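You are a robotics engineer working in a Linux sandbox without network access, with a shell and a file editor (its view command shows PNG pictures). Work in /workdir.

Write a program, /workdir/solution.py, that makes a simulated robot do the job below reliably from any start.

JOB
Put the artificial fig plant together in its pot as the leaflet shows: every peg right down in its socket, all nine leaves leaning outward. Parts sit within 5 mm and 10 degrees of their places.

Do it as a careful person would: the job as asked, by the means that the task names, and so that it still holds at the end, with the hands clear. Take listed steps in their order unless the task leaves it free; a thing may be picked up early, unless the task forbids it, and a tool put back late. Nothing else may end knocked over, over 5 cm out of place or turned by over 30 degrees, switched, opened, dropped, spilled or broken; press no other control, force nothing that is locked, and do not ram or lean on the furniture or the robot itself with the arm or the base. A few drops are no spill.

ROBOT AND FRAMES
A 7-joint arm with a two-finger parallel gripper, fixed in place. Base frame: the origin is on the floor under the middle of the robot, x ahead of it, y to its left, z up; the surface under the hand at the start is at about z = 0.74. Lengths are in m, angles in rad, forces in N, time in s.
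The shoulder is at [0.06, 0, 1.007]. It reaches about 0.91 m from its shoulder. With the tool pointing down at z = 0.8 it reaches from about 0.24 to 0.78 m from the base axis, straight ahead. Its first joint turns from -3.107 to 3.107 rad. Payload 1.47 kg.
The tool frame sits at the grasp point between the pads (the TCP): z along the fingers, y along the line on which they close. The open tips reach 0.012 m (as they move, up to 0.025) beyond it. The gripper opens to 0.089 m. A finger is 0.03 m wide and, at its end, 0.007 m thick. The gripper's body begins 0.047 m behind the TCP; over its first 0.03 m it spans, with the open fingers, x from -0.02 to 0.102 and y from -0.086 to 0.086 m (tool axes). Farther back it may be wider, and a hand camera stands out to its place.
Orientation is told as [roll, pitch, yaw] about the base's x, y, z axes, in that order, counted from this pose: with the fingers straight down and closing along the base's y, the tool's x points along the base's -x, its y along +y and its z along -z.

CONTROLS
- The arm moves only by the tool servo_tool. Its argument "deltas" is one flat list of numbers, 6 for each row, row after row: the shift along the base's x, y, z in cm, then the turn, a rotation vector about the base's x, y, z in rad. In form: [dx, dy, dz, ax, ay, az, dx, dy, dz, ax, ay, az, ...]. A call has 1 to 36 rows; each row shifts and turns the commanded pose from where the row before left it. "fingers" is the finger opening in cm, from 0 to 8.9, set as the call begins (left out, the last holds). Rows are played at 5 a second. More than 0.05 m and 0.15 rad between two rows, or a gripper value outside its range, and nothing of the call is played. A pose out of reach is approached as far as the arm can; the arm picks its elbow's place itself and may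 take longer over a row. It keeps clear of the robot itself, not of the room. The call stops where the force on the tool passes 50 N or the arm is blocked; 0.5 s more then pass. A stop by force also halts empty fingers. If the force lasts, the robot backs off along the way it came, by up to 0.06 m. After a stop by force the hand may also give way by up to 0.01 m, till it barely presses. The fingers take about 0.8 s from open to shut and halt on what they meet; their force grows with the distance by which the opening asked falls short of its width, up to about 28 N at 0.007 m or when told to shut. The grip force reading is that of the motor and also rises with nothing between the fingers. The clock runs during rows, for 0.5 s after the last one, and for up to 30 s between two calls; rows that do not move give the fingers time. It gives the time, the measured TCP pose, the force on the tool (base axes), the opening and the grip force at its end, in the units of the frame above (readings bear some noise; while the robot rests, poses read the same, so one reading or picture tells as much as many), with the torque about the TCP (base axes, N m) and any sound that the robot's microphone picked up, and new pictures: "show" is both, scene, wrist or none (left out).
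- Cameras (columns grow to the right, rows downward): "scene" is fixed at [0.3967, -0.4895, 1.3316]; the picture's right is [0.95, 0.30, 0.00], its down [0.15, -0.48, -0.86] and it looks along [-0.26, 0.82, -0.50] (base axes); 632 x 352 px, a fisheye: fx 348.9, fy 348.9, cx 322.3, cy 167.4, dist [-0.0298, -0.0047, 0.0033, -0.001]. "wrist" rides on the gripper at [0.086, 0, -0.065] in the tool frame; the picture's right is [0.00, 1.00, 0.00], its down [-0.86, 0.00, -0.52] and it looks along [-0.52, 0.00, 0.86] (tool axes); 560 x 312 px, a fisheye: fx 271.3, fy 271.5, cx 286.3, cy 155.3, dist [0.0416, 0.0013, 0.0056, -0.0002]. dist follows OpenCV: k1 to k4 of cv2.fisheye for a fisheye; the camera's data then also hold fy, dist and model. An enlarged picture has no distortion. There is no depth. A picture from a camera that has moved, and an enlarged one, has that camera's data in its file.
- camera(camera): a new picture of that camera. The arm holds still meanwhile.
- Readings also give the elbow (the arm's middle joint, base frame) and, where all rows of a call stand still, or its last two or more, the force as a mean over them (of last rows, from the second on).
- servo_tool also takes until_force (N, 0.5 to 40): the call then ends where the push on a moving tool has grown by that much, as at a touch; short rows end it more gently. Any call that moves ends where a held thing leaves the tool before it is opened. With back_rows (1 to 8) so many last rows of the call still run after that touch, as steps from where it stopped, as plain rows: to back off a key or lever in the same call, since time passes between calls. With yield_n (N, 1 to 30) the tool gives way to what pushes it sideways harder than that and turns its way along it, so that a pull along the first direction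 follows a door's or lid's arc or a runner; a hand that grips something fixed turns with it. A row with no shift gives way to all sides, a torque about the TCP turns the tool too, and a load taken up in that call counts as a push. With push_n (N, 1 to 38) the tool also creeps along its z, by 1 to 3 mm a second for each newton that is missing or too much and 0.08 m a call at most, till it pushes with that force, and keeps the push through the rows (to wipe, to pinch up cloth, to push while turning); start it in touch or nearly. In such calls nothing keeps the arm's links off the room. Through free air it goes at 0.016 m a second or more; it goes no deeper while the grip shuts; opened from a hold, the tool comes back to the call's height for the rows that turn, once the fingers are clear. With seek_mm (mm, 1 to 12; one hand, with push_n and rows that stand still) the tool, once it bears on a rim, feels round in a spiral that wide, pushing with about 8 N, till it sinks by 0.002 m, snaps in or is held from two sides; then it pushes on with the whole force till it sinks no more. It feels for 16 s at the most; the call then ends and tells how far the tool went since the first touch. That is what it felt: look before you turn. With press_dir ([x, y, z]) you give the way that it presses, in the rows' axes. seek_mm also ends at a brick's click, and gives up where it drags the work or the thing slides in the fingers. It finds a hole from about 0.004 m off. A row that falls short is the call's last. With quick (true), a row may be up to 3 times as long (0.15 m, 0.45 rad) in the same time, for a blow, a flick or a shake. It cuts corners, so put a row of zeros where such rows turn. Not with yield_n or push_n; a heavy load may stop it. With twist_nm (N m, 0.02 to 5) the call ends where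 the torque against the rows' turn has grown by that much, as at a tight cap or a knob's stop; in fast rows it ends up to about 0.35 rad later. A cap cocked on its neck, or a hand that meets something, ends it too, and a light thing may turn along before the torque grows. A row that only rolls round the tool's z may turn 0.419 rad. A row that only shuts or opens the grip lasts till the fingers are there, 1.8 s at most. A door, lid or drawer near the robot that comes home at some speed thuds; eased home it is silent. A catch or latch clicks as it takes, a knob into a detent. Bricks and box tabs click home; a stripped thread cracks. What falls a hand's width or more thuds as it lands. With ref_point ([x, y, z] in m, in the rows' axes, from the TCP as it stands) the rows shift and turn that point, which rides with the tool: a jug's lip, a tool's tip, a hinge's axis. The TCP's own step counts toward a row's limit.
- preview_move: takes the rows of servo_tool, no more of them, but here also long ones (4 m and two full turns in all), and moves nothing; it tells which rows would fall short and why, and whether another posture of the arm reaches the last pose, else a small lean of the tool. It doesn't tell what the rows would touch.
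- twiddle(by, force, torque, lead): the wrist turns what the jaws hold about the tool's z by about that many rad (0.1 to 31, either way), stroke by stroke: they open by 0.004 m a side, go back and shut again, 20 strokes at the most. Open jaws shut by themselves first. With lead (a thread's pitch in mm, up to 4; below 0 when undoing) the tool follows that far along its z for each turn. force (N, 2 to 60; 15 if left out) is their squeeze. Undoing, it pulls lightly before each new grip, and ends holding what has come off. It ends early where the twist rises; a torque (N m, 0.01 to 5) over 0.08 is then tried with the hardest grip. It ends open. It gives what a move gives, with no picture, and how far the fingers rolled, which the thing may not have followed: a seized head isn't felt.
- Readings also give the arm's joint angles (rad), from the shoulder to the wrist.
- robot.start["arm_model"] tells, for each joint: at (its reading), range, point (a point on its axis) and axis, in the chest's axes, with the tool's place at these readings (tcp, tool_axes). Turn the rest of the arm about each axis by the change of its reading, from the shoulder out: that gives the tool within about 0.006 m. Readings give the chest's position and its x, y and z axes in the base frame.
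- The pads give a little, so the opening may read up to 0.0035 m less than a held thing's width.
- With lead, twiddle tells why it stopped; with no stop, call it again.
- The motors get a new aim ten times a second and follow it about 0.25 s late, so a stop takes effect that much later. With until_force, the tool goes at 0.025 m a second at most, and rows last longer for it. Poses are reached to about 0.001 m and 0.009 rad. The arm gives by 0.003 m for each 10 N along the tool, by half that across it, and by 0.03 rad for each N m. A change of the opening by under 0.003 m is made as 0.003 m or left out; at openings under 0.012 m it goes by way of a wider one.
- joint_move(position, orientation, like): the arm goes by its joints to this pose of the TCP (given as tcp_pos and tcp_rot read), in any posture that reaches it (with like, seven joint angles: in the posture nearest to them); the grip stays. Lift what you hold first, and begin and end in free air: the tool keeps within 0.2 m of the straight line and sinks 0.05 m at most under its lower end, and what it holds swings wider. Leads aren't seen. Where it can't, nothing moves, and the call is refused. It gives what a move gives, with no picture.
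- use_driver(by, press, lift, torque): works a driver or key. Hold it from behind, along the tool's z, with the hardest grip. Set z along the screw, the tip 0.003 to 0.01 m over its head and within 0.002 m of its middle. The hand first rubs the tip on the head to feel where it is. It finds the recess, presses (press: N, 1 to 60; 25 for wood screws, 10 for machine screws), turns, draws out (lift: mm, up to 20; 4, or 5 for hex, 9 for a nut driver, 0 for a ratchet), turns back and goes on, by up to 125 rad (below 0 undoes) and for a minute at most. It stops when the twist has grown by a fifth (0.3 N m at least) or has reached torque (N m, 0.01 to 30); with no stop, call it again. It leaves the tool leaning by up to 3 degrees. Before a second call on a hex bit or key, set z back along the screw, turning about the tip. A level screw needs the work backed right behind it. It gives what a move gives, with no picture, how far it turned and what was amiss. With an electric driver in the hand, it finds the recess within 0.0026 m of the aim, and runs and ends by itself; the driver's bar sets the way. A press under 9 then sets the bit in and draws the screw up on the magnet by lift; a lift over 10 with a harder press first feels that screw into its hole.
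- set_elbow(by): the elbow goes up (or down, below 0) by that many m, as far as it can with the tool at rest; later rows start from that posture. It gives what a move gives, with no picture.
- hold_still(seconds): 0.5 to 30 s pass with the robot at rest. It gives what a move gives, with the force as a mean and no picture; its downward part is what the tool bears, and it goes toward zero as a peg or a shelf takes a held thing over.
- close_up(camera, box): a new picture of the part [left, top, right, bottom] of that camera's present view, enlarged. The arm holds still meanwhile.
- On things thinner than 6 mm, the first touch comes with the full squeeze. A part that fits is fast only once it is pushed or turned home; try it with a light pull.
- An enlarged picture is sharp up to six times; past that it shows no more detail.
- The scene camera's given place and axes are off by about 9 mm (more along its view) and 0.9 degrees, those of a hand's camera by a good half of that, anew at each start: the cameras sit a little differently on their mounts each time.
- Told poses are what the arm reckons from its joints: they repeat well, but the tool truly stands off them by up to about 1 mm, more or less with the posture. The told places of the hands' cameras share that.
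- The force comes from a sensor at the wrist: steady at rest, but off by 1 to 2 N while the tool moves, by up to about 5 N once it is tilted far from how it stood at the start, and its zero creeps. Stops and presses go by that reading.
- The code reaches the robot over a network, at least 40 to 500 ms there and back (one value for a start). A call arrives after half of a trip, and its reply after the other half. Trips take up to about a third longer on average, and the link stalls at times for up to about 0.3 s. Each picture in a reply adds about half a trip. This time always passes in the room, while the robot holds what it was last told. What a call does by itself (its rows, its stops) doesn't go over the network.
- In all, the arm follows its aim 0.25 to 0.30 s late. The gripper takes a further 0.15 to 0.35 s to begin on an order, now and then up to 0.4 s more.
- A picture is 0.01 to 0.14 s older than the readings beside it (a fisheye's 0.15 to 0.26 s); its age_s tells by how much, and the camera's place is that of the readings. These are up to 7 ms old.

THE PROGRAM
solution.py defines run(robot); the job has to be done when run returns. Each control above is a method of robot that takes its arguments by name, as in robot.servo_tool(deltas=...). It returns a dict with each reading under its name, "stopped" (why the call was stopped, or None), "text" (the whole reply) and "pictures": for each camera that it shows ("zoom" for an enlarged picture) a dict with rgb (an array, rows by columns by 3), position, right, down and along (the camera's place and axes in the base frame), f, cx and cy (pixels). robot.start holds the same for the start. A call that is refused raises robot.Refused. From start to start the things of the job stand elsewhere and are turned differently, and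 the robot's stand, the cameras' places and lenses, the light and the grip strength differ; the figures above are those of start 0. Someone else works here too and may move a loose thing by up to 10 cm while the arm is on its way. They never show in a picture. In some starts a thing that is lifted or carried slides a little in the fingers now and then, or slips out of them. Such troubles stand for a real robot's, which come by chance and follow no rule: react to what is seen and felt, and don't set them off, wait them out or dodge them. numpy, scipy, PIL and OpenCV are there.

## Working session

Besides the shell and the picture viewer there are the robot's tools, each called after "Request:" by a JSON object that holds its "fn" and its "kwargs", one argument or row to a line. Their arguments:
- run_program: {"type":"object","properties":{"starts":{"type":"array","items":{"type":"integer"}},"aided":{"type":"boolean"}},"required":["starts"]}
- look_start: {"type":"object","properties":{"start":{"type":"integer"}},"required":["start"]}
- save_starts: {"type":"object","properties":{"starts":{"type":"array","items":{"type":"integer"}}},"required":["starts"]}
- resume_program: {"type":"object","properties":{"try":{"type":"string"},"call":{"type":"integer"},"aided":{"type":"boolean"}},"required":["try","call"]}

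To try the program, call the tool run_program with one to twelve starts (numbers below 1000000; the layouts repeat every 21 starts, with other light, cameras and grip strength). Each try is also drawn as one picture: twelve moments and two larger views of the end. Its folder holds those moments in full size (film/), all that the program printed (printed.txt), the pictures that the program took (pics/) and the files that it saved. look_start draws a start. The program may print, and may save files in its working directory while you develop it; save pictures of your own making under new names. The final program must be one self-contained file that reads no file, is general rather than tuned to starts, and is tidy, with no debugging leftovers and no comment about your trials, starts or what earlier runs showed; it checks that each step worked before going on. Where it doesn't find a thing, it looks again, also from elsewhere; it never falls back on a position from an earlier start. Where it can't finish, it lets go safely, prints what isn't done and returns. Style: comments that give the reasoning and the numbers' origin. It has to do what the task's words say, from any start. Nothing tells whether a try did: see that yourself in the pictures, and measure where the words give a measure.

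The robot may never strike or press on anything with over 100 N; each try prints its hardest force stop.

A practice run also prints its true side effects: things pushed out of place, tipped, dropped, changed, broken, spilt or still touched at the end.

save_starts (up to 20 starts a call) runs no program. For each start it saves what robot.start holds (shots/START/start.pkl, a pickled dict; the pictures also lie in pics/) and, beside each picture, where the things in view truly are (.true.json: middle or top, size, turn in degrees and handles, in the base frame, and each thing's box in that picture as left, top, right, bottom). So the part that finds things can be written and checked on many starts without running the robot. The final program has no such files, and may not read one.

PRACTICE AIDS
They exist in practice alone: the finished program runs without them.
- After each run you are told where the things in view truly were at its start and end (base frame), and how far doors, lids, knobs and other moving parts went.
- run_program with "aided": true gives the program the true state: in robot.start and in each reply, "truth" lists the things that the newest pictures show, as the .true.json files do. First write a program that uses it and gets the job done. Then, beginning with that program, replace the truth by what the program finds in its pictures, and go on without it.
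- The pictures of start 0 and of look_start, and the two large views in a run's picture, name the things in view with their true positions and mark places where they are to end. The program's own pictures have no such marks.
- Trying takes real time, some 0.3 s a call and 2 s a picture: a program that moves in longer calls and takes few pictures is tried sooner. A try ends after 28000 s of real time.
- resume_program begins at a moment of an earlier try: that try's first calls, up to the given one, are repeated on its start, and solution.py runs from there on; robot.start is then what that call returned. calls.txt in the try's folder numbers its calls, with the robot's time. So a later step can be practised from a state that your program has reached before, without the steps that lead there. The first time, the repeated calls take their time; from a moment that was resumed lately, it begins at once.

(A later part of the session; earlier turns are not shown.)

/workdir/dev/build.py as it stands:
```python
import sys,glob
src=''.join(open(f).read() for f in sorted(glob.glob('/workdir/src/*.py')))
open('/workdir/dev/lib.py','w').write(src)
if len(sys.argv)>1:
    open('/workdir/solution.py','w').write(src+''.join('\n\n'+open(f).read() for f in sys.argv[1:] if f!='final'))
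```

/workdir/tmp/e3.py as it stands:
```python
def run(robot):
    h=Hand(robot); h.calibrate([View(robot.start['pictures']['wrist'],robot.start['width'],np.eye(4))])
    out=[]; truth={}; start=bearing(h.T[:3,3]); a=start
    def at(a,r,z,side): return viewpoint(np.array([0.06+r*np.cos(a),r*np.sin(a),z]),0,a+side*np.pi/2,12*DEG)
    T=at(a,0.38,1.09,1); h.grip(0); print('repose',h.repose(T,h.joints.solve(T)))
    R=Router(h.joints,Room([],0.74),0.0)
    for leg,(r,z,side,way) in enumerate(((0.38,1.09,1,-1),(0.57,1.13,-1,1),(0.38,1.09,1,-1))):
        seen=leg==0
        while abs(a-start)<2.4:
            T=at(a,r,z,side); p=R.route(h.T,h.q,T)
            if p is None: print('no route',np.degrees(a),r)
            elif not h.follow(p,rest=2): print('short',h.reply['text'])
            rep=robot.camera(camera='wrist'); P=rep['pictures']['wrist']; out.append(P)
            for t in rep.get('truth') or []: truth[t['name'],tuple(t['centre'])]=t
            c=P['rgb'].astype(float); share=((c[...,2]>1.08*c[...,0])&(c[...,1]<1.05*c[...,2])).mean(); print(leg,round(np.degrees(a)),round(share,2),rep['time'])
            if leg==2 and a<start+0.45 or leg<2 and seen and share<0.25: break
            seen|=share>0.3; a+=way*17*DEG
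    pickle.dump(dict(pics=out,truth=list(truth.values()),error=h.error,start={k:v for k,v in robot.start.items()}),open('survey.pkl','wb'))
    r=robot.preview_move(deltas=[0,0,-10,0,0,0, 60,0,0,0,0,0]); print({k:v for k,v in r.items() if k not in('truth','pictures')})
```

Request:
{"fn": "run_program", "kwargs": {
  "starts": [24,26,31,32,33,34,35,36,37,38,39,40],
  "aided": true
}}

```text
start 24: the program crashed; ended at 9 s after 4 calls; force stops 0; side effects: none; picture: runs/011_start24/film.png
truly, at the start (base frame, m): white plant pot middle [0.383, 0.42, 0.784], turned -128.0 degrees; gravel bed middle [0.239, 0.335, 0.748], turned 108.0 degrees; long trunk piece middle [0.123, 0.415, 0.782], turned -168.0 degrees; large plastic leaf middle [0.449, 0.658, 0.744], turned 69.0 degrees; large plastic leaf middle [0.195, 0.697, 0.797], turned 45.0 degrees; large plastic leaf middle [0.065, 0.743, 0.744], turned -132.0 degrees; medium trunk piece middle [0.264, 0.497, 0.756], turned 89.0 degrees; medium plastic leaf middle [0.53, 0.406, 0.747], turned 57.0 degrees; medium plastic leaf middle [0.584, 0.319, 0.8], turned 56.0 degrees; medium plastic leaf middle [0.749, 0.129, 0.744], turned 21.0 degrees; short trunk piece middle [0.299, 0.444, 0.764], turned 129.0 degrees; small plastic leaf middle [0.345, 0.215, 0.744], turned 141.0 degrees; small plastic leaf middle [0.523, 0.247, 0.749], turned -15.0 degrees; small plastic leaf middle [0.612, 0.186, 0.747], turned -22.0 degrees; plastic bud middle [0.572, 0.131, 0.784], turned -34.0 degrees; stem holder middle [0.533, 0.245, 0.753], turned -34.0 degrees
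truly, at the end (base frame, m): white plant pot middle [0.383, 0.42, 0.784], turned -128.0 degrees; gravel bed middle [0.239, 0.335, 0.748], turned 108.0 degrees; long trunk piece middle [0.123, 0.415, 0.782], turned -168.0 degrees; large plastic leaf middle [0.449, 0.658, 0.744], turned 69.0 degrees; large plastic leaf middle [0.195, 0.697, 0.797], turned 45.0 degrees; large plastic leaf middle [0.065, 0.743, 0.744], turned -132.0 degrees; medium trunk piece middle [0.264, 0.497, 0.756], turned 89.0 degrees; medium plastic leaf middle [0.53, 0.406, 0.747], turned 57.0 degrees; medium plastic leaf middle [0.584, 0.319, 0.8], turned 56.0 degrees; medium plastic leaf middle [0.749, 0.129, 0.744], turned 21.0 degrees; short trunk piece middle [0.299, 0.444, 0.764], turned 129.0 degrees; small plastic leaf middle [0.345, 0.215, 0.744], turned 141.0 degrees; small plastic leaf middle [0.523, 0.247, 0.749], turned -15.0 degrees; small plastic leaf middle [0.612, 0.186, 0.747], turned -22.0 degrees; plastic bud middle [0.572, 0.131, 0.784], turned -34.0 degrees; stem holder middle [0.533, 0.245, 0.753], turned -34.0 degrees
repose True
Traceback (most recent call last):
  File "solution.py", line 889, in run
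    c=P['rgb'].astype(float); share=((c[...,2]>1.08*c[...,0])&(c[...,1]<1.05*c[...,2])).mean(); print(leg,round(np.degrees(a)),round(share,2),rep['time'])
                                                                                                                                              ~~~^^^^^^^^
KeyError: 'time'

start 26: the program crashed; ended at 9 s after 4 calls; force stops 0; side effects: none; picture: runs/011_start26/film.png
truly, at the start (base frame, m): white plant pot middle [0.445, 0.41, 0.784], turned -30.0 degrees; gravel bed middle [0.305, 0.322, 0.748], turned 8.0 degrees; long trunk piece middle [-0.054, 0.586, 0.782], turned 112.0 degrees; large plastic leaf middle [0.347, 0.561, 0.744], turned 157.0 degrees; large plastic leaf middle [0.192, 0.75, 0.797], turned 45.0 degrees; large plastic leaf middle [0.13, 0.812, 0.797], turned 45.0 degrees; medium trunk piece middle [0.059, 0.438, 0.777], turned 97.0 degrees; medium plastic leaf middle [0.604, 0.337, 0.8], turned 42.0 degrees; medium plastic leaf middle [0.657, 0.277, 0.8], turned 42.0 degrees; medium plastic leaf middle [0.71, 0.217, 0.8], turned 42.0 degrees; short trunk piece middle [0.014, 0.73, 0.778], turned -27.0 degrees; small plastic leaf middle [0.443, 0.26, 0.747], turned -7.0 degrees; small plastic leaf middle [0.485, 0.115, 0.745], turned -20.0 degrees; small plastic leaf middle [0.629, 0.18, 0.749], turned -53.0 degrees; plastic bud middle [0.599, 0.097, 0.784], turned -48.0 degrees; stem holder middle [0.59, 0.217, 0.753], turned -48.0 degrees
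truly, at the end (base frame, m): white plant pot middle [0.445, 0.41, 0.784], turned -30.0 degrees; gravel bed middle [0.305, 0.322, 0.748], turned 8.0 degrees; long trunk piece middle [-0.054, 0.586, 0.782], turned 112.0 degrees; large plastic leaf middle [0.347, 0.561, 0.744], turned 157.0 degrees; large plastic leaf middle [0.192, 0.75, 0.797], turned 45.0 degrees; large plastic leaf middle [0.13, 0.812, 0.797], turned 45.0 degrees; medium trunk piece middle [0.059, 0.438, 0.777], turned 97.0 degrees; medium plastic leaf middle [0.604, 0.337, 0.8], turned 42.0 degrees; medium plastic leaf middle [0.657, 0.277, 0.8], turned 42.0 degrees; medium plastic leaf middle [0.71, 0.217, 0.8], turned 42.0 degrees; short trunk piece middle [0.014, 0.73, 0.778], turned -27.0 degrees; small plastic leaf middle [0.443, 0.26, 0.747], turned -7.0 degrees; small plastic leaf middle [0.485, 0.115, 0.745], turned -20.0 degrees; small plastic leaf middle [0.629, 0.18, 0.749], turned -53.0 degrees; plastic bud middle [0.599, 0.097, 0.784], turned -48.0 degrees; stem holder middle [0.59, 0.217, 0.753], turned -48.0 degrees
repose True
Traceback (most recent call last):
  File "solution.py", line 889, in run
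    c=P['rgb'].astype(float); share=((c[...,2]>1.08*c[...,0])&(c[...,1]<1.05*c[...,2])).mean(); print(leg,round(np.degrees(a)),round(share,2),rep['time'])
                                                                                                                                              ~~~^^^^^^^^
KeyError: 'time'

start 31: the program crashed; ended at 5 s after 4 calls; force stops 0; side effects: none; picture: runs/011_start31/film.png
truly, at the start (base frame, m): white plant pot middle [0.448, -0.024, 0.784], turned 176.0 degrees; gravel bed middle [0.295, -0.035, 0.748], turned -92.0 degrees; long trunk piece middle [0.689, 0.357, 0.782], turned 132.0 degrees; large plastic leaf middle [0.487, 0.106, 0.797], turned -12.0 degrees; large plastic leaf middle [0.506, 0.192, 0.797], turned -12.0 degrees; large plastic leaf middle [0.505, 0.311, 0.745], turned -105.0 degrees; medium trunk piece middle [0.364, 0.232, 0.782], turned 92.0 degrees; medium plastic leaf middle [0.548, -0.197, 0.744], turned -4.0 degrees; medium plastic leaf middle [0.581, -0.292, 0.744], turned 85.0 degrees; medium plastic leaf middle [0.484, -0.427, 0.755], turned 147.0 degrees; short trunk piece middle [0.304, 0.454, 0.774], turned 60.0 degrees; small plastic leaf middle [0.416, -0.198, 0.744], turned -43.0 degrees; small plastic leaf middle [0.323, -0.273, 0.757], turned 31.0 degrees; small plastic leaf middle [0.432, -0.313, 0.759], turned 52.0 degrees; plastic bud middle [0.343, -0.47, 0.784], turned -90.0 degrees; stem holder middle [0.416, -0.374, 0.753], turned -90.0 degrees
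truly, at the end (base frame, m): white plant pot middle [0.448, -0.024, 0.784], turned 176.0 degrees; gravel bed middle [0.295, -0.035, 0.748], turned -92.0 degrees; long trunk piece middle [0.689, 0.357, 0.782], turned 132.0 degrees; large plastic leaf middle [0.487, 0.106, 0.797], turned -12.0 degrees; large plastic leaf middle [0.506, 0.192, 0.797], turned -12.0 degrees; large plastic leaf middle [0.505, 0.311, 0.745], turned -105.0 degrees; medium trunk piece middle [0.364, 0.232, 0.782], turned 92.0 degrees; medium plastic leaf middle [0.548, -0.197, 0.744], turned -4.0 degrees; medium plastic leaf middle [0.581, -0.292, 0.744], turned 85.0 degrees; medium plastic leaf middle [0.484, -0.427, 0.755], turned 147.0 degrees; short trunk piece middle [0.304, 0.454, 0.774], turned 60.0 degrees; small plastic leaf middle [0.416, -0.198, 0.744], turned -43.0 degrees; small plastic leaf middle [0.323, -0.273, 0.757], turned 31.0 degrees; small plastic leaf middle [0.432, -0.313, 0.759], turned 52.0 degrees; plastic bud middle [0.343, -0.47, 0.784], turned -90.0 degrees; stem holder middle [0.416, -0.374, 0.753], turned -90.0 degrees
repose True
Traceback (most recent call last):
  File "solution.py", line 889, in run
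    c=P['rgb'].astype(float); share=((c[...,2]>1.08*c[...,0])&(c[...,1]<1.05*c[...,2])).mean(); print(leg,round(np.degrees(a)),round(share,2),rep['time'])
                                                                                                                                              ~~~^^^^^^^^
KeyError: 'time'

start 32: the program crashed; ended at 10 s after 4 calls; force stops 0; side effects: none; picture: runs/011_start32/film.png
truly, at the start (base frame, m): white plant pot middle [0.544, -0.113, 0.784], turned -164.0 degrees; gravel bed middle [0.248, -0.287, 0.748], turned 102.0 degrees; long trunk piece middle [0.393, 0.051, 0.782], turned 75.0 degrees; large plastic leaf middle [0.621, 0.093, 0.744], turned -122.0 degrees; large plastic leaf middle [0.531, 0.255, 0.797], turned 0.0 degrees; large plastic leaf middle [0.711, 0.291, 0.744], turned -6.0 degrees; medium trunk piece middle [0.4, 0.154, 0.782], turned 19.0 degrees; medium plastic leaf middle [0.612, -0.24, 0.744], turned 17.0 degrees; medium plastic leaf middle [0.518, -0.35, 0.8], turned 1.0 degrees; medium plastic leaf middle [0.476, -0.465, 0.754], turned -177.0 degrees; short trunk piece middle [0.513, 0.068, 0.774], turned 3.0 degrees; small plastic leaf middle [0.385, -0.159, 0.744], turned -40.0 degrees; small plastic leaf middle [0.366, -0.273, 0.759], turned 150.0 degrees; small plastic leaf middle [0.383, -0.385, 0.797], turned 1.0 degrees; plastic bud middle [0.357, -0.45, 0.784], turned -89.0 degrees
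truly, at the end (base frame, m): white plant pot middle [0.544, -0.113, 0.784], turned -164.0 degrees; gravel bed middle [0.248, -0.287, 0.748], turned 102.0 degrees; long trunk piece middle [0.393, 0.051, 0.782], turned 75.0 degrees; large plastic leaf middle [0.621, 0.093, 0.744], turned -122.0 degrees; large plastic leaf middle [0.531, 0.255, 0.797], turned 0.0 degrees; large plastic leaf middle [0.711, 0.291, 0.744], turned -6.0 degrees; medium trunk piece middle [0.4, 0.154, 0.782], turned 19.0 degrees; medium plastic leaf middle [0.612, -0.24, 0.744], turned 17.0 degrees; medium plastic leaf middle [0.518, -0.35, 0.8], turned 1.0 degrees; medium plastic leaf middle [0.476, -0.465, 0.754], turned -177.0 degrees; short trunk piece middle [0.513, 0.068, 0.774], turned 3.0 degrees; small plastic leaf middle [0.385, -0.159, 0.744], turned -40.0 degrees; small plastic leaf middle [0.366, -0.273, 0.759], turned 150.0 degrees; small plastic leaf middle [0.383, -0.385, 0.797], turned 1.0 degrees; plastic bud middle [0.357, -0.45, 0.784], turned -89.0 degrees; stem holder middle [0.425, 0.255, 0.753], turned -90.0 degrees
repose True
Traceback (most recent call last):
  File "solution.py", line 889, in run
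    c=P['rgb'].astype(float); share=((c[...,2]>1.08*c[...,0])&(c[...,1]<1.05*c[...,2])).mean(); print(leg,round(np.degrees(a)),round(share,2),rep['time'])
                                                                                                                                              ~~~^^^^^^^^
KeyError: 'time'

start 33: the program crashed; ended at 10 s after 4 calls; force stops 0; side effects: none; picture: runs/011_start33/film.png
truly, at the start (base frame, m): white plant pot middle [0.557, -0.105, 0.784], turned -54.0 degrees; gravel bed middle [0.359, -0.004, 0.748], turned 98.0 degrees; long trunk piece middle [0.598, 0.041, 0.787], turned -128.0 degrees; large plastic leaf middle [0.722, 0.059, 0.797], turned 11.0 degrees; large plastic leaf middle [0.705, 0.146, 0.797], turned 11.0 degrees; large plastic leaf middle [0.497, 0.412, 0.744], turned 16.0 degrees; medium trunk piece middle [0.362, 0.442, 0.777], turned -139.0 degrees; medium plastic leaf middle [0.609, -0.245, 0.744], turned -8.0 degrees; medium plastic leaf middle [0.557, -0.371, 0.747], turned -65.0 degrees; medium plastic leaf middle [0.638, -0.52, 0.744], turned 55.0 degrees; short trunk piece middle [0.394, 0.14, 0.774], turned -77.0 degrees; small plastic leaf middle [0.436, -0.1, 0.744], turned 56.0 degrees; small plastic leaf middle [0.29, -0.383, 0.736], turned -180.0 degrees; small plastic leaf middle [0.418, -0.445, 0.797], turned 2.0 degrees; plastic bud middle [0.393, -0.51, 0.784], turned -88.0 degrees; stem holder middle [0.602, 0.125, 0.753], turned -79.0 degrees
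truly, at the end (base frame, m): white plant pot middle [0.557, -0.105, 0.784], turned -54.0 degrees; gravel bed middle [0.359, -0.004, 0.748], turned 98.0 degrees; long trunk piece middle [0.598, 0.041, 0.787], turned -128.0 degrees; large plastic leaf middle [0.722, 0.059, 0.797], turned 11.0 degrees; large plastic leaf middle [0.705, 0.146, 0.797], turned 11.0 degrees; large plastic leaf middle [0.497, 0.412, 0.744], turned 16.0 degrees; medium trunk piece middle [0.362, 0.442, 0.777], turned -139.0 degrees; medium plastic leaf middle [0.609, -0.245, 0.744], turned -8.0 degrees; medium plastic leaf middle [0.557, -0.371, 0.747], turned -65.0 degrees; medium plastic leaf middle [0.638, -0.52, 0.744], turned 55.0 degrees; short trunk piece middle [0.394, 0.14, 0.774], turned -77.0 degrees; small plastic leaf middle [0.436, -0.1, 0.744], turned 56.0 degrees; small plastic leaf middle [0.29, -0.383, 0.736], turned -180.0 degrees; small plastic leaf middle [0.418, -0.445, 0.797], turned 2.0 degrees; plastic bud middle [0.393, -0.51, 0.784], turned -88.0 degrees; stem holder middle [0.602, 0.125, 0.753], turned -79.0 degrees
repose True
Traceback (most recent call last):
  File "solution.py", line 889, in run
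    c=P['rgb'].astype(float); share=((c[...,2]>1.08*c[...,0])&(c[...,1]<1.05*c[...,2])).mean(); print(leg,round(np.degrees(a)),round(share,2),rep['time'])
                                                                                                                                              ~~~^^^^^^^^
KeyError: 'time'

start 34: the program crashed; ended at 10 s after 4 calls; force stops 0; side effects: none; picture: runs/011_start34/film.png
truly, at the start (base frame, m): white plant pot middle [0.462, 0.333, 0.784], turned -52.0 degrees; gravel bed middle [0.565, 0.417, 0.748], turned -49.0 degrees; long trunk piece middle [0.529, 0.2, 0.782], turned -165.0 degrees; large plastic leaf middle [0.363, 0.529, 0.797], turned 45.0 degrees; large plastic leaf middle [0.324, 0.659, 0.744], turned 137.0 degrees; large plastic leaf middle [0.254, 0.781, 0.744], turned 58.0 degrees; medium trunk piece middle [0.371, 0.248, 0.777], turned -157.0 degrees; medium plastic leaf middle [0.611, 0.294, 0.744], turned 118.0 degrees; medium plastic leaf middle [0.731, 0.107, 0.8], turned 48.0 degrees; medium plastic leaf middle [0.813, -0.001, 0.755], turned 177.0 degrees; short trunk piece middle [0.064, 0.627, 0.774], turned 53.0 degrees; small plastic leaf middle [0.545, 0.057, 0.759], turned 17.0 degrees; small plastic leaf middle [0.615, 0.027, 0.797], turned 48.0 degrees; small plastic leaf middle [0.744, -0.059, 0.747], turned -55.0 degrees; plastic bud middle [0.692, -0.079, 0.784], turned -42.0 degrees
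truly, at the end (base frame, m): white plant pot middle [0.462, 0.333, 0.784], turned -52.0 degrees; gravel bed middle [0.565, 0.417, 0.748], turned -49.0 degrees; long trunk piece middle [0.529, 0.2, 0.782], turned -165.0 degrees; large plastic leaf middle [0.363, 0.529, 0.797], turned 45.0 degrees; large plastic leaf middle [0.324, 0.659, 0.744], turned 137.0 degrees; large plastic leaf middle [0.254, 0.781, 0.744], turned 58.0 degrees; medium trunk piece middle [0.371, 0.248, 0.777], turned -157.0 degrees; medium plastic leaf middle [0.611, 0.294, 0.744], turned 118.0 degrees; medium plastic leaf middle [0.731, 0.107, 0.8], turned 48.0 degrees; medium plastic leaf middle [0.813, -0.001, 0.755], turned 177.0 degrees; short trunk piece middle [0.064, 0.627, 0.774], turned 53.0 degrees; small plastic leaf middle [0.545, 0.057, 0.759], turned 17.0 degrees; small plastic leaf middle [0.615, 0.027, 0.797], turned 48.0 degrees; small plastic leaf middle [0.744, -0.059, 0.747], turned -55.0 degrees; plastic bud middle [0.692, -0.079, 0.784], turned -42.0 degrees; stem holder middle [0.226, 0.516, 0.753], turned -45.0 degrees
repose True
Traceback (most recent call last):
  File "solution.py", line 889, in run
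    c=P['rgb'].astype(float); share=((c[...,2]>1.08*c[...,0])&(c[...,1]<1.05*c[...,2])).mean(); print(leg,round(np.degrees(a)),round(share,2),rep['time'])
                                                                                                                                              ~~~^^^^^^^^
KeyError: 'time'

start 35: the program crashed; ended at 6 s after 4 calls; force stops 0; side effects: none; picture: runs/011_start35/film.png
truly, at the start (base frame, m): white plant pot middle [0.494, 0.076, 0.784], turned 160.0 degrees; gravel bed middle [0.356, 0.084, 0.748], turned -91.0 degrees; long trunk piece middle [0.636, 0.205, 0.782], turned -35.0 degrees; large plastic leaf middle [0.606, 0.347, 0.797], turned -12.0 degrees; large plastic leaf middle [0.624, 0.433, 0.797], turned -12.0 degrees; large plastic leaf middle [0.642, 0.519, 0.797], turned -12.0 degrees; medium trunk piece middle [0.349, 0.411, 0.777], turned -166.0 degrees; medium plastic leaf middle [0.602, -0.056, 0.744], turned 179.0 degrees; medium plastic leaf middle [0.655, -0.156, 0.744], turned 10.0 degrees; medium plastic leaf middle [0.61, -0.328, 0.744], turned 153.0 degrees; short trunk piece middle [0.44, 0.228, 0.774], turned -131.0 degrees; small plastic leaf middle [0.408, -0.071, 0.797], turned -20.0 degrees; small plastic leaf middle [0.386, -0.131, 0.797], turned -20.0 degrees; small plastic leaf middle [0.364, -0.191, 0.797], turned -20.0 degrees; plastic bud middle [0.317, -0.242, 0.784], turned -110.0 degrees; stem holder middle [0.418, -0.177, 0.753], turned -110.0 degrees
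truly, at the end (base frame, m): white plant pot middle [0.494, 0.076, 0.784], turned 160.0 degrees; gravel bed middle [0.356, 0.084, 0.748], turned -91.0 degrees; long trunk piece middle [0.636, 0.205, 0.782], turned -35.0 degrees; large plastic leaf middle [0.606, 0.347, 0.797], turned -12.0 degrees; large plastic leaf middle [0.624, 0.433, 0.797], turned -12.0 degrees; large plastic leaf middle [0.642, 0.519, 0.797], turned -12.0 degrees; medium trunk piece middle [0.349, 0.411, 0.777], turned -166.0 degrees; medium plastic leaf middle [0.602, -0.056, 0.744], turned 179.0 degrees; medium plastic leaf middle [0.655, -0.156, 0.744], turned 10.0 degrees; medium plastic leaf middle [0.61, -0.328, 0.744], turned 153.0 degrees; short trunk piece middle [0.44, 0.228, 0.774], turned -131.0 degrees; small plastic leaf middle [0.408, -0.071, 0.797], turned -20.0 degrees; small plastic leaf middle [0.386, -0.131, 0.797], turned -20.0 degrees; small plastic leaf middle [0.364, -0.191, 0.797], turned -20.0 degrees; plastic bud middle [0.317, -0.242, 0.784], turned -110.0 degrees; stem holder middle [0.418, -0.177, 0.753], turned -110.0 degrees
repose True
Traceback (most recent call last):
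  File "solution.py", line 889, in run
    c=P['rgb'].astype(float); share=((c[...,2]>1.08*c[...,0])&(c[...,1]<1.05*c[...,2])).mean(); print(leg,round(np.degrees(a)),round(share,2),rep['time'])
                                                                                                                                              ~~~^^^^^^^^
KeyError: 'time'

start 36: the program crashed; ended at 10 s after 4 calls; force stops 0; side effects: none; picture: runs/011_start36/film.png
truly, at the start (base frame, m): white plant pot middle [0.556, 0.36, 0.784], turned 117.0 degrees; gravel bed middle [0.427, 0.223, 0.748], turned -55.0 degrees; long trunk piece middle [0.267, 0.415, 0.787], turned 52.0 degrees; large plastic leaf middle [0.511, 0.556, 0.744], turned 123.0 degrees; large plastic leaf middle [0.288, 0.554, 0.797], turned 40.0 degrees; large plastic leaf middle [0.289, 0.711, 0.744], turned 50.0 degrees; medium trunk piece middle [0.344, 0.321, 0.778], turned 15.0 degrees; medium plastic leaf middle [0.662, 0.262, 0.8], turned 53.0 degrees; medium plastic leaf middle [0.726, 0.213, 0.8], turned 53.0 degrees; medium plastic leaf middle [0.79, 0.165, 0.8], turned 53.0 degrees; short trunk piece middle [0.136, 0.563, 0.778], turned -59.0 degrees; small plastic leaf middle [0.517, 0.042, 0.744], turned -52.0 degrees; small plastic leaf middle [0.614, -0.079, 0.744], turned -76.0 degrees; small plastic leaf middle [0.656, 0.053, 0.759], turned -126.0 degrees; plastic bud middle [0.704, 0.025, 0.784], turned -37.0 degrees; stem holder middle [0.671, 0.142, 0.753], turned -37.0 degrees
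truly, at the end (base frame, m): white plant pot middle [0.556, 0.36, 0.784], turned 117.0 degrees; gravel bed middle [0.427, 0.223, 0.748], turned -55.0 degrees; long trunk piece middle [0.267, 0.415, 0.787], turned 52.0 degrees; large plastic leaf middle [0.511, 0.556, 0.744], turned 123.0 degrees; large plastic leaf middle [0.288, 0.554, 0.797], turned 40.0 degrees; medium trunk piece middle [0.344, 0.321, 0.778], turned 15.0 degrees; medium plastic leaf middle [0.662, 0.262, 0.8], turned 53.0 degrees; medium plastic leaf middle [0.726, 0.213, 0.8], turned 53.0 degrees; medium plastic leaf middle [0.79, 0.165, 0.8], turned 53.0 degrees; small plastic leaf middle [0.517, 0.042, 0.744], turned -52.0 degrees; small plastic leaf middle [0.614, -0.079, 0.744], turned -76.0 degrees; small plastic leaf middle [0.656, 0.053, 0.759], turned -126.0 degrees; plastic bud middle [0.704, 0.025, 0.784], turned -37.0 degrees; stem holder middle [0.206, 0.487, 0.753], turned -50.0 degrees; stem holder middle [0.671, 0.142, 0.753], turned -37.0 degrees
repose True
Traceback (most recent call last):
  File "solution.py", line 889, in run
    c=P['rgb'].astype(float); share=((c[...,2]>1.08*c[...,0])&(c[...,1]<1.05*c[...,2])).mean(); print(leg,round(np.degrees(a)),round(share,2),rep['time'])
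                                                                                                                                              ~~~^^^^^^^^
KeyError: 'time'

start 37: the program crashed; ended at 10 s after 4 calls; force stops 0; side effects: none; picture: runs/011_start37/film.png
truly, at the start (base frame, m): white plant pot middle [0.571, 0.127, 0.784], turned -124.0 degrees; gravel bed middle [0.436, 0.048, 0.748], turned -89.0 degrees; long trunk piece middle [0.386, 0.216, 0.782], turned -160.0 degrees; large plastic leaf middle [0.635, 0.313, 0.797], turned 0.0 degrees; large plastic leaf middle [0.635, 0.401, 0.797], turned 0.0 degrees; large plastic leaf middle [0.607, 0.516, 0.744], turned -45.0 degrees; medium trunk piece middle [0.344, 0.475, 0.778], turned -116.0 degrees; medium plastic leaf middle [0.562, -0.093, 0.744], turned 162.0 degrees; medium plastic leaf middle [0.636, -0.269, 0.744], turned -11.0 degrees; medium plastic leaf middle [0.6, -0.359, 0.8], turned 10.0 degrees; short trunk piece middle [0.344, 0.337, 0.774], turned 115.0 degrees; small plastic leaf middle [0.465, -0.048, 0.744], turned 45.0 degrees; small plastic leaf middle [0.497, -0.283, 0.749], turned -86.0 degrees; small plastic leaf middle [0.367, -0.332, 0.754], turned -84.0 degrees; plastic bud middle [0.442, -0.403, 0.784], turned -80.0 degrees; stem holder middle [0.529, 0.401, 0.753], turned -90.0 degrees
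truly, at the end (base frame, m): white plant pot middle [0.571, 0.127, 0.784], turned -124.0 degrees; gravel bed middle [0.436, 0.048, 0.748], turned -89.0 degrees; long trunk piece middle [0.386, 0.216, 0.782], turned -160.0 degrees; large plastic leaf middle [0.635, 0.313, 0.797], turned 0.0 degrees; large plastic leaf middle [0.635, 0.401, 0.797], turned 0.0 degrees; large plastic leaf middle [0.607, 0.516, 0.744], turned -45.0 degrees; medium trunk piece middle [0.344, 0.475, 0.778], turned -116.0 degrees; medium plastic leaf middle [0.562, -0.093, 0.744], turned 162.0 degrees; medium plastic leaf middle [0.636, -0.269, 0.744], turned -11.0 degrees; medium plastic leaf middle [0.6, -0.359, 0.8], turned 10.0 degrees; short trunk piece middle [0.344, 0.337, 0.774], turned 115.0 degrees; small plastic leaf middle [0.465, -0.048, 0.744], turned 45.0 degrees; small plastic leaf middle [0.497, -0.283, 0.749], turned -86.0 degrees; small plastic leaf middle [0.367, -0.332, 0.754], turned -84.0 degrees; plastic bud middle [0.442, -0.403, 0.784], turned -80.0 degrees; stem holder middle [0.529, 0.401, 0.753], turned -90.0 degrees
repose True
Traceback (most recent call last):
  File "solution.py", line 889, in run
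    c=P['rgb'].astype(float); share=((c[...,2]>1.08*c[...,0])&(c[...,1]<1.05*c[...,2])).mean(); print(leg,round(np.degrees(a)),round(share,2),rep['time'])
                                                                                                                                              ~~~^^^^^^^^
KeyError: 'time'

start 38: the program crashed; ended at 5 s after 4 calls; force stops 0; side effects: none; picture: runs/011_start38/film.png
truly, at the start (base frame, m): white plant pot middle [0.539, -0.149, 0.784], turned -68.0 degrees; gravel bed middle [0.366, -0.152, 0.748], turned -175.0 degrees; long trunk piece middle [0.36, 0.031, 0.782], turned -51.0 degrees; large plastic leaf middle [0.638, 0.039, 0.797], turned -2.0 degrees; large plastic leaf middle [0.675, 0.147, 0.747], turned -17.0 degrees; large plastic leaf middle [0.723, 0.35, 0.744], turned 70.0 degrees; medium trunk piece middle [0.513, 0.139, 0.782], turned -19.0 degrees; medium plastic leaf middle [0.556, -0.375, 0.753], turned -157.0 degrees; medium plastic leaf middle [0.56, -0.483, 0.754], turned 147.0 degrees; medium plastic leaf middle [0.561, -0.664, 0.744], turned -170.0 degrees; short trunk piece middle [0.334, 0.211, 0.774], turned -12.0 degrees; small plastic leaf middle [0.452, -0.307, 0.797], turned 2.0 degrees; small plastic leaf middle [0.328, -0.361, 0.744], turned 152.0 degrees; small plastic leaf middle [0.455, -0.435, 0.797], turned 2.0 degrees; plastic bud middle [0.43, -0.5, 0.784], turned -88.0 degrees; stem holder middle [0.535, 0.13, 0.753], turned -92.0 degrees
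truly, at the end (base frame, m): white plant pot middle [0.539, -0.149, 0.784], turned -68.0 degrees; gravel bed middle [0.366, -0.152, 0.748], turned -175.0 degrees; long trunk piece middle [0.36, 0.031, 0.782], turned -51.0 degrees; large plastic leaf middle [0.638, 0.039, 0.797], turned -2.0 degrees; large plastic leaf middle [0.675, 0.147, 0.747], turned -17.0 degrees; large plastic leaf middle [0.723, 0.35, 0.744], turned 70.0 degrees; medium trunk piece middle [0.513, 0.139, 0.782], turned -19.0 degrees; medium plastic leaf middle [0.556, -0.375, 0.753], turned -157.0 degrees; medium plastic leaf middle [0.56, -0.483, 0.754], turned 147.0 degrees; short trunk piece middle [0.334, 0.211, 0.774], turned -12.0 degrees; small plastic leaf middle [0.452, -0.307, 0.797], turned 2.0 degrees; small plastic leaf middle [0.328, -0.361, 0.744], turned 152.0 degrees; small plastic leaf middle [0.455, -0.435, 0.797], turned 2.0 degrees; plastic bud middle [0.43, -0.5, 0.784], turned -88.0 degrees; stem holder middle [0.535, 0.13, 0.753], turned -92.0 degrees
repose True
Traceback (most recent call last):
  File "solution.py", line 889, in run
    c=P['rgb'].astype(float); share=((c[...,2]>1.08*c[...,0])&(c[...,1]<1.05*c[...,2])).mean(); print(leg,round(np.degrees(a)),round(share,2),rep['time'])
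                                                                                                                                              ~~~^^^^^^^^
KeyError: 'time'

start 39: the program crashed; ended at 10 s after 4 calls; force stops 0; side effects: none; picture: runs/011_start39/film.png
truly, at the start (base frame, m): white plant pot middle [0.537, -0.059, 0.784], turned 93.0 degrees; gravel bed middle [0.347, -0.124, 0.748], turned -76.0 degrees; long trunk piece middle [0.365, 0.136, 0.782], turned 91.0 degrees; large plastic leaf middle [0.695, 0.103, 0.744], turned 114.0 degrees; large plastic leaf middle [0.581, 0.255, 0.797], turned 0.0 degrees; large plastic leaf middle [0.666, 0.418, 0.744], turned -80.0 degrees; medium trunk piece middle [0.398, 0.438, 0.777], turned -26.0 degrees; medium plastic leaf middle [0.548, -0.189, 0.744], turned -2.0 degrees; medium plastic leaf middle [0.529, -0.299, 0.747], turned -176.0 degrees; medium plastic leaf middle [0.482, -0.457, 0.8], turned 3.0 degrees; short trunk piece middle [0.325, 0.23, 0.774], turned 132.0 degrees; small plastic leaf middle [0.351, -0.247, 0.747], turned 113.0 degrees; small plastic leaf middle [0.341, -0.351, 0.797], turned 3.0 degrees; small plastic leaf middle [0.344, -0.415, 0.797], turned 3.0 degrees; plastic bud middle [0.32, -0.481, 0.784], turned -87.0 degrees; stem holder middle [0.475, 0.255, 0.753], turned -90.0 degrees
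truly, at the end (base frame, m): white plant pot middle [0.537, -0.059, 0.784], turned 93.0 degrees; gravel bed middle [0.347, -0.124, 0.748], turned -76.0 degrees; long trunk piece middle [0.365, 0.136, 0.782], turned 91.0 degrees; large plastic leaf middle [0.695, 0.103, 0.744], turned 114.0 degrees; large plastic leaf middle [0.581, 0.255, 0.797], turned 0.0 degrees; large plastic leaf middle [0.666, 0.418, 0.744], turned -80.0 degrees; medium trunk piece middle [0.398, 0.438, 0.777], turned -26.0 degrees; medium plastic leaf middle [0.548, -0.189, 0.744], turned -2.0 degrees; medium plastic leaf middle [0.529, -0.299, 0.747], turned -176.0 degrees; medium plastic leaf middle [0.482, -0.457, 0.8], turned 3.0 degrees; short trunk piece middle [0.325, 0.23, 0.774], turned 132.0 degrees; small plastic leaf middle [0.351, -0.247, 0.747], turned 113.0 degrees; small plastic leaf middle [0.341, -0.351, 0.797], turned 3.0 degrees; small plastic leaf middle [0.344, -0.415, 0.797], turned 3.0 degrees; plastic bud middle [0.32, -0.481, 0.784], turned -87.0 degrees; stem holder middle [0.475, 0.255, 0.753], turned -90.0 degrees
repose True
Traceback (most recent call last):
  File "solution.py", line 889, in run
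    c=P['rgb'].astype(float); share=((c[...,2]>1.08*c[...,0])&(c[...,1]<1.05*c[...,2])).mean(); print(leg,round(np.degrees(a)),round(share,2),rep['time'])
                                                                                                                                              ~~~^^^^^^^^
KeyError: 'time'

start 40: the program crashed; ended at 10 s after 4 calls; force stops 0; side effects: none; picture: runs/011_start40/film.png
truly, at the start (base frame, m): white plant pot middle [0.593, -0.11, 0.784], turned 170.0 degrees; gravel bed middle [0.407, -0.05, 0.748], turned -74.0 degrees; long trunk piece middle [0.452, 0.139, 0.787], turned -62.0 degrees; large plastic leaf middle [0.598, 0.132, 0.744], turned 36.0 degrees; large plastic leaf middle [0.598, 0.241, 0.797], turned -2.0 degrees; large plastic leaf middle [0.59, 0.364, 0.757], turned -140.0 degrees; medium trunk piece middle [0.44, 0.245, 0.782], turned 10.0 degrees; medium plastic leaf middle [0.632, -0.226, 0.744], turned 2.0 degrees; medium plastic leaf middle [0.598, -0.362, 0.744], turned 176.0 degrees; medium plastic leaf middle [0.646, -0.551, 0.744], turned -77.0 degrees; short trunk piece middle [0.421, 0.386, 0.774], turned -162.0 degrees; small plastic leaf middle [0.365, -0.25, 0.744], turned -133.0 degrees; small plastic leaf middle [0.397, -0.418, 0.797], turned 10.0 degrees; small plastic leaf middle [0.409, -0.481, 0.797], turned 10.0 degrees; plastic bud middle [0.394, -0.548, 0.784], turned -80.0 degrees; stem holder middle [0.492, 0.246, 0.753], turned -92.0 degrees
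truly, at the end (base frame, m): white plant pot middle [0.593, -0.11, 0.784], turned 170.0 degrees; gravel bed middle [0.407, -0.05, 0.748], turned -74.0 degrees; long trunk piece middle [0.452, 0.139, 0.787], turned -62.0 degrees; large plastic leaf middle [0.598, 0.132, 0.744], turned 36.0 degrees; large plastic leaf middle [0.598, 0.241, 0.797], turned -2.0 degrees; large plastic leaf middle [0.59, 0.364, 0.757], turned -140.0 degrees; medium trunk piece middle [0.44, 0.245, 0.782], turned 10.0 degrees; medium plastic leaf middle [0.632, -0.226, 0.744], turned 2.0 degrees; medium plastic leaf middle [0.598, -0.362, 0.744], turned 176.0 degrees; medium plastic leaf middle [0.646, -0.551, 0.744], turned -77.0 degrees; short trunk piece middle [0.421, 0.386, 0.774], turned -162.0 degrees; small plastic leaf middle [0.365, -0.25, 0.744], turned -133.0 degrees; small plastic leaf middle [0.397, -0.418, 0.797], turned 10.0 degrees; small plastic leaf middle [0.409, -0.481, 0.797], turned 10.0 degrees; plastic bud middle [0.394, -0.548, 0.784], turned -80.0 degrees; stem holder middle [0.492, 0.246, 0.753], turned -92.0 degrees
repose True
Traceback (most recent call last):
  File "solution.py", line 889, in run
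    c=P['rgb'].astype(float); share=((c[...,2]>1.08*c[...,0])&(c[...,1]<1.05*c[...,2])).mean(); print(leg,round(np.degrees(a)),round(share,2),rep['time'])
                                                                                                                                              ~~~^^^^^^^^
KeyError: 'time'
```

```bash
cd /workdir && sed -i "s/,rep\['time'\])/)/" tmp/e3.py && python - <<'E'
s=open('/workdir/tmp/e3.py').read()
s=s.replace("print(leg,round(np.degrees(a)),round(share,2))","log.append('%d:%d:%.2f'%(leg,np.degrees(a),share))").replace("out=[];","log=[]; out=[];").replace("    pickle.dump(","    print(*log)\n    pickle.dump(")
s=s.replace("print({k:v for k,v in r.items() if k not in('truth','pictures')})","open('preview.txt','w').write(repr({k:v for k,v in r.items() if k not in('truth','pictures')}))")
open('/workdir/tmp/e3.py','w').write(s)
E
python dev/build.py dev/aid.py tmp/e3.py; rm -rf runs/011_*
```

```text
(no output)
```

Request:
{"fn": "run_program", "kwargs": {
  "starts": [24],
  "aided": true
}}

```text
start 24: the program ran to its end; ended at 51 s after 39 calls; force stops 0; side effects: none; picture: runs/012_start24/film.png
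truly, at the start (base frame, m): white plant pot middle [0.383, 0.42, 0.784], turned -128.0 degrees; gravel bed middle [0.239, 0.335, 0.748], turned 108.0 degrees; long trunk piece middle [0.123, 0.415, 0.782], turned -168.0 degrees; large plastic leaf middle [0.449, 0.658, 0.744], turned 69.0 degrees; large plastic leaf middle [0.195, 0.697, 0.797], turned 45.0 degrees; large plastic leaf middle [0.065, 0.743, 0.744], turned -132.0 degrees; medium trunk piece middle [0.264, 0.497, 0.756], turned 89.0 degrees; medium plastic leaf middle [0.53, 0.406, 0.747], turned 57.0 degrees; medium plastic leaf middle [0.584, 0.319, 0.8], turned 56.0 degrees; medium plastic leaf middle [0.749, 0.129, 0.744], turned 21.0 degrees; short trunk piece middle [0.299, 0.444, 0.764], turned 129.0 degrees; small plastic leaf middle [0.345, 0.215, 0.744], turned 141.0 degrees; small plastic leaf middle [0.523, 0.247, 0.749], turned -15.0 degrees; small plastic leaf middle [0.612, 0.186, 0.747], turned -22.0 degrees; plastic bud middle [0.572, 0.131, 0.784], turned -34.0 degrees; stem holder middle [0.533, 0.245, 0.753], turned -34.0 degrees
truly, at the end (base frame, m): white plant pot middle [0.383, 0.42, 0.784], turned -128.0 degrees; gravel bed middle [0.239, 0.335, 0.748], turned 108.0 degrees; long trunk piece middle [0.123, 0.415, 0.782], turned -168.0 degrees; large plastic leaf middle [0.449, 0.658, 0.744], turned 69.0 degrees; large plastic leaf middle [0.195, 0.697, 0.797], turned 45.0 degrees; large plastic leaf middle [0.065, 0.743, 0.744], turned -132.0 degrees; medium trunk piece middle [0.264, 0.497, 0.756], turned 89.0 degrees; medium plastic leaf middle [0.53, 0.406, 0.747], turned 57.0 degrees; medium plastic leaf middle [0.584, 0.319, 0.8], turned 56.0 degrees; medium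 plastic leaf middle [0.749, 0.129, 0.744], turned 21.0 degrees; short trunk piece middle [0.299, 0.444, 0.764], turned 129.0 degrees; small plastic leaf middle [0.345, 0.215, 0.744], turned 141.0 degrees; small plastic leaf middle [0.523, 0.247, 0.749], turned -15.0 degrees; small plastic leaf middle [0.612, 0.186, 0.747], turned -22.0 degrees; plastic bud middle [0.572, 0.131, 0.784], turned -34.0 degrees; stem holder middle [0.533, 0.245, 0.753], turned -34.0 degrees
repose True
0:14:0.34 0:-2:0.35 0:-19:0.20 1:-19:0.07 1:-2:0.26 1:14:0.35 1:31:0.30 1:48:0.33 1:65:0.48 1:82:0.43 1:99:0.36 1:116:0.18 2:116:0.05 2:99:0.18 2:82:0.29 2:65:0.37 2:48:0.37 2:31:0.29
```

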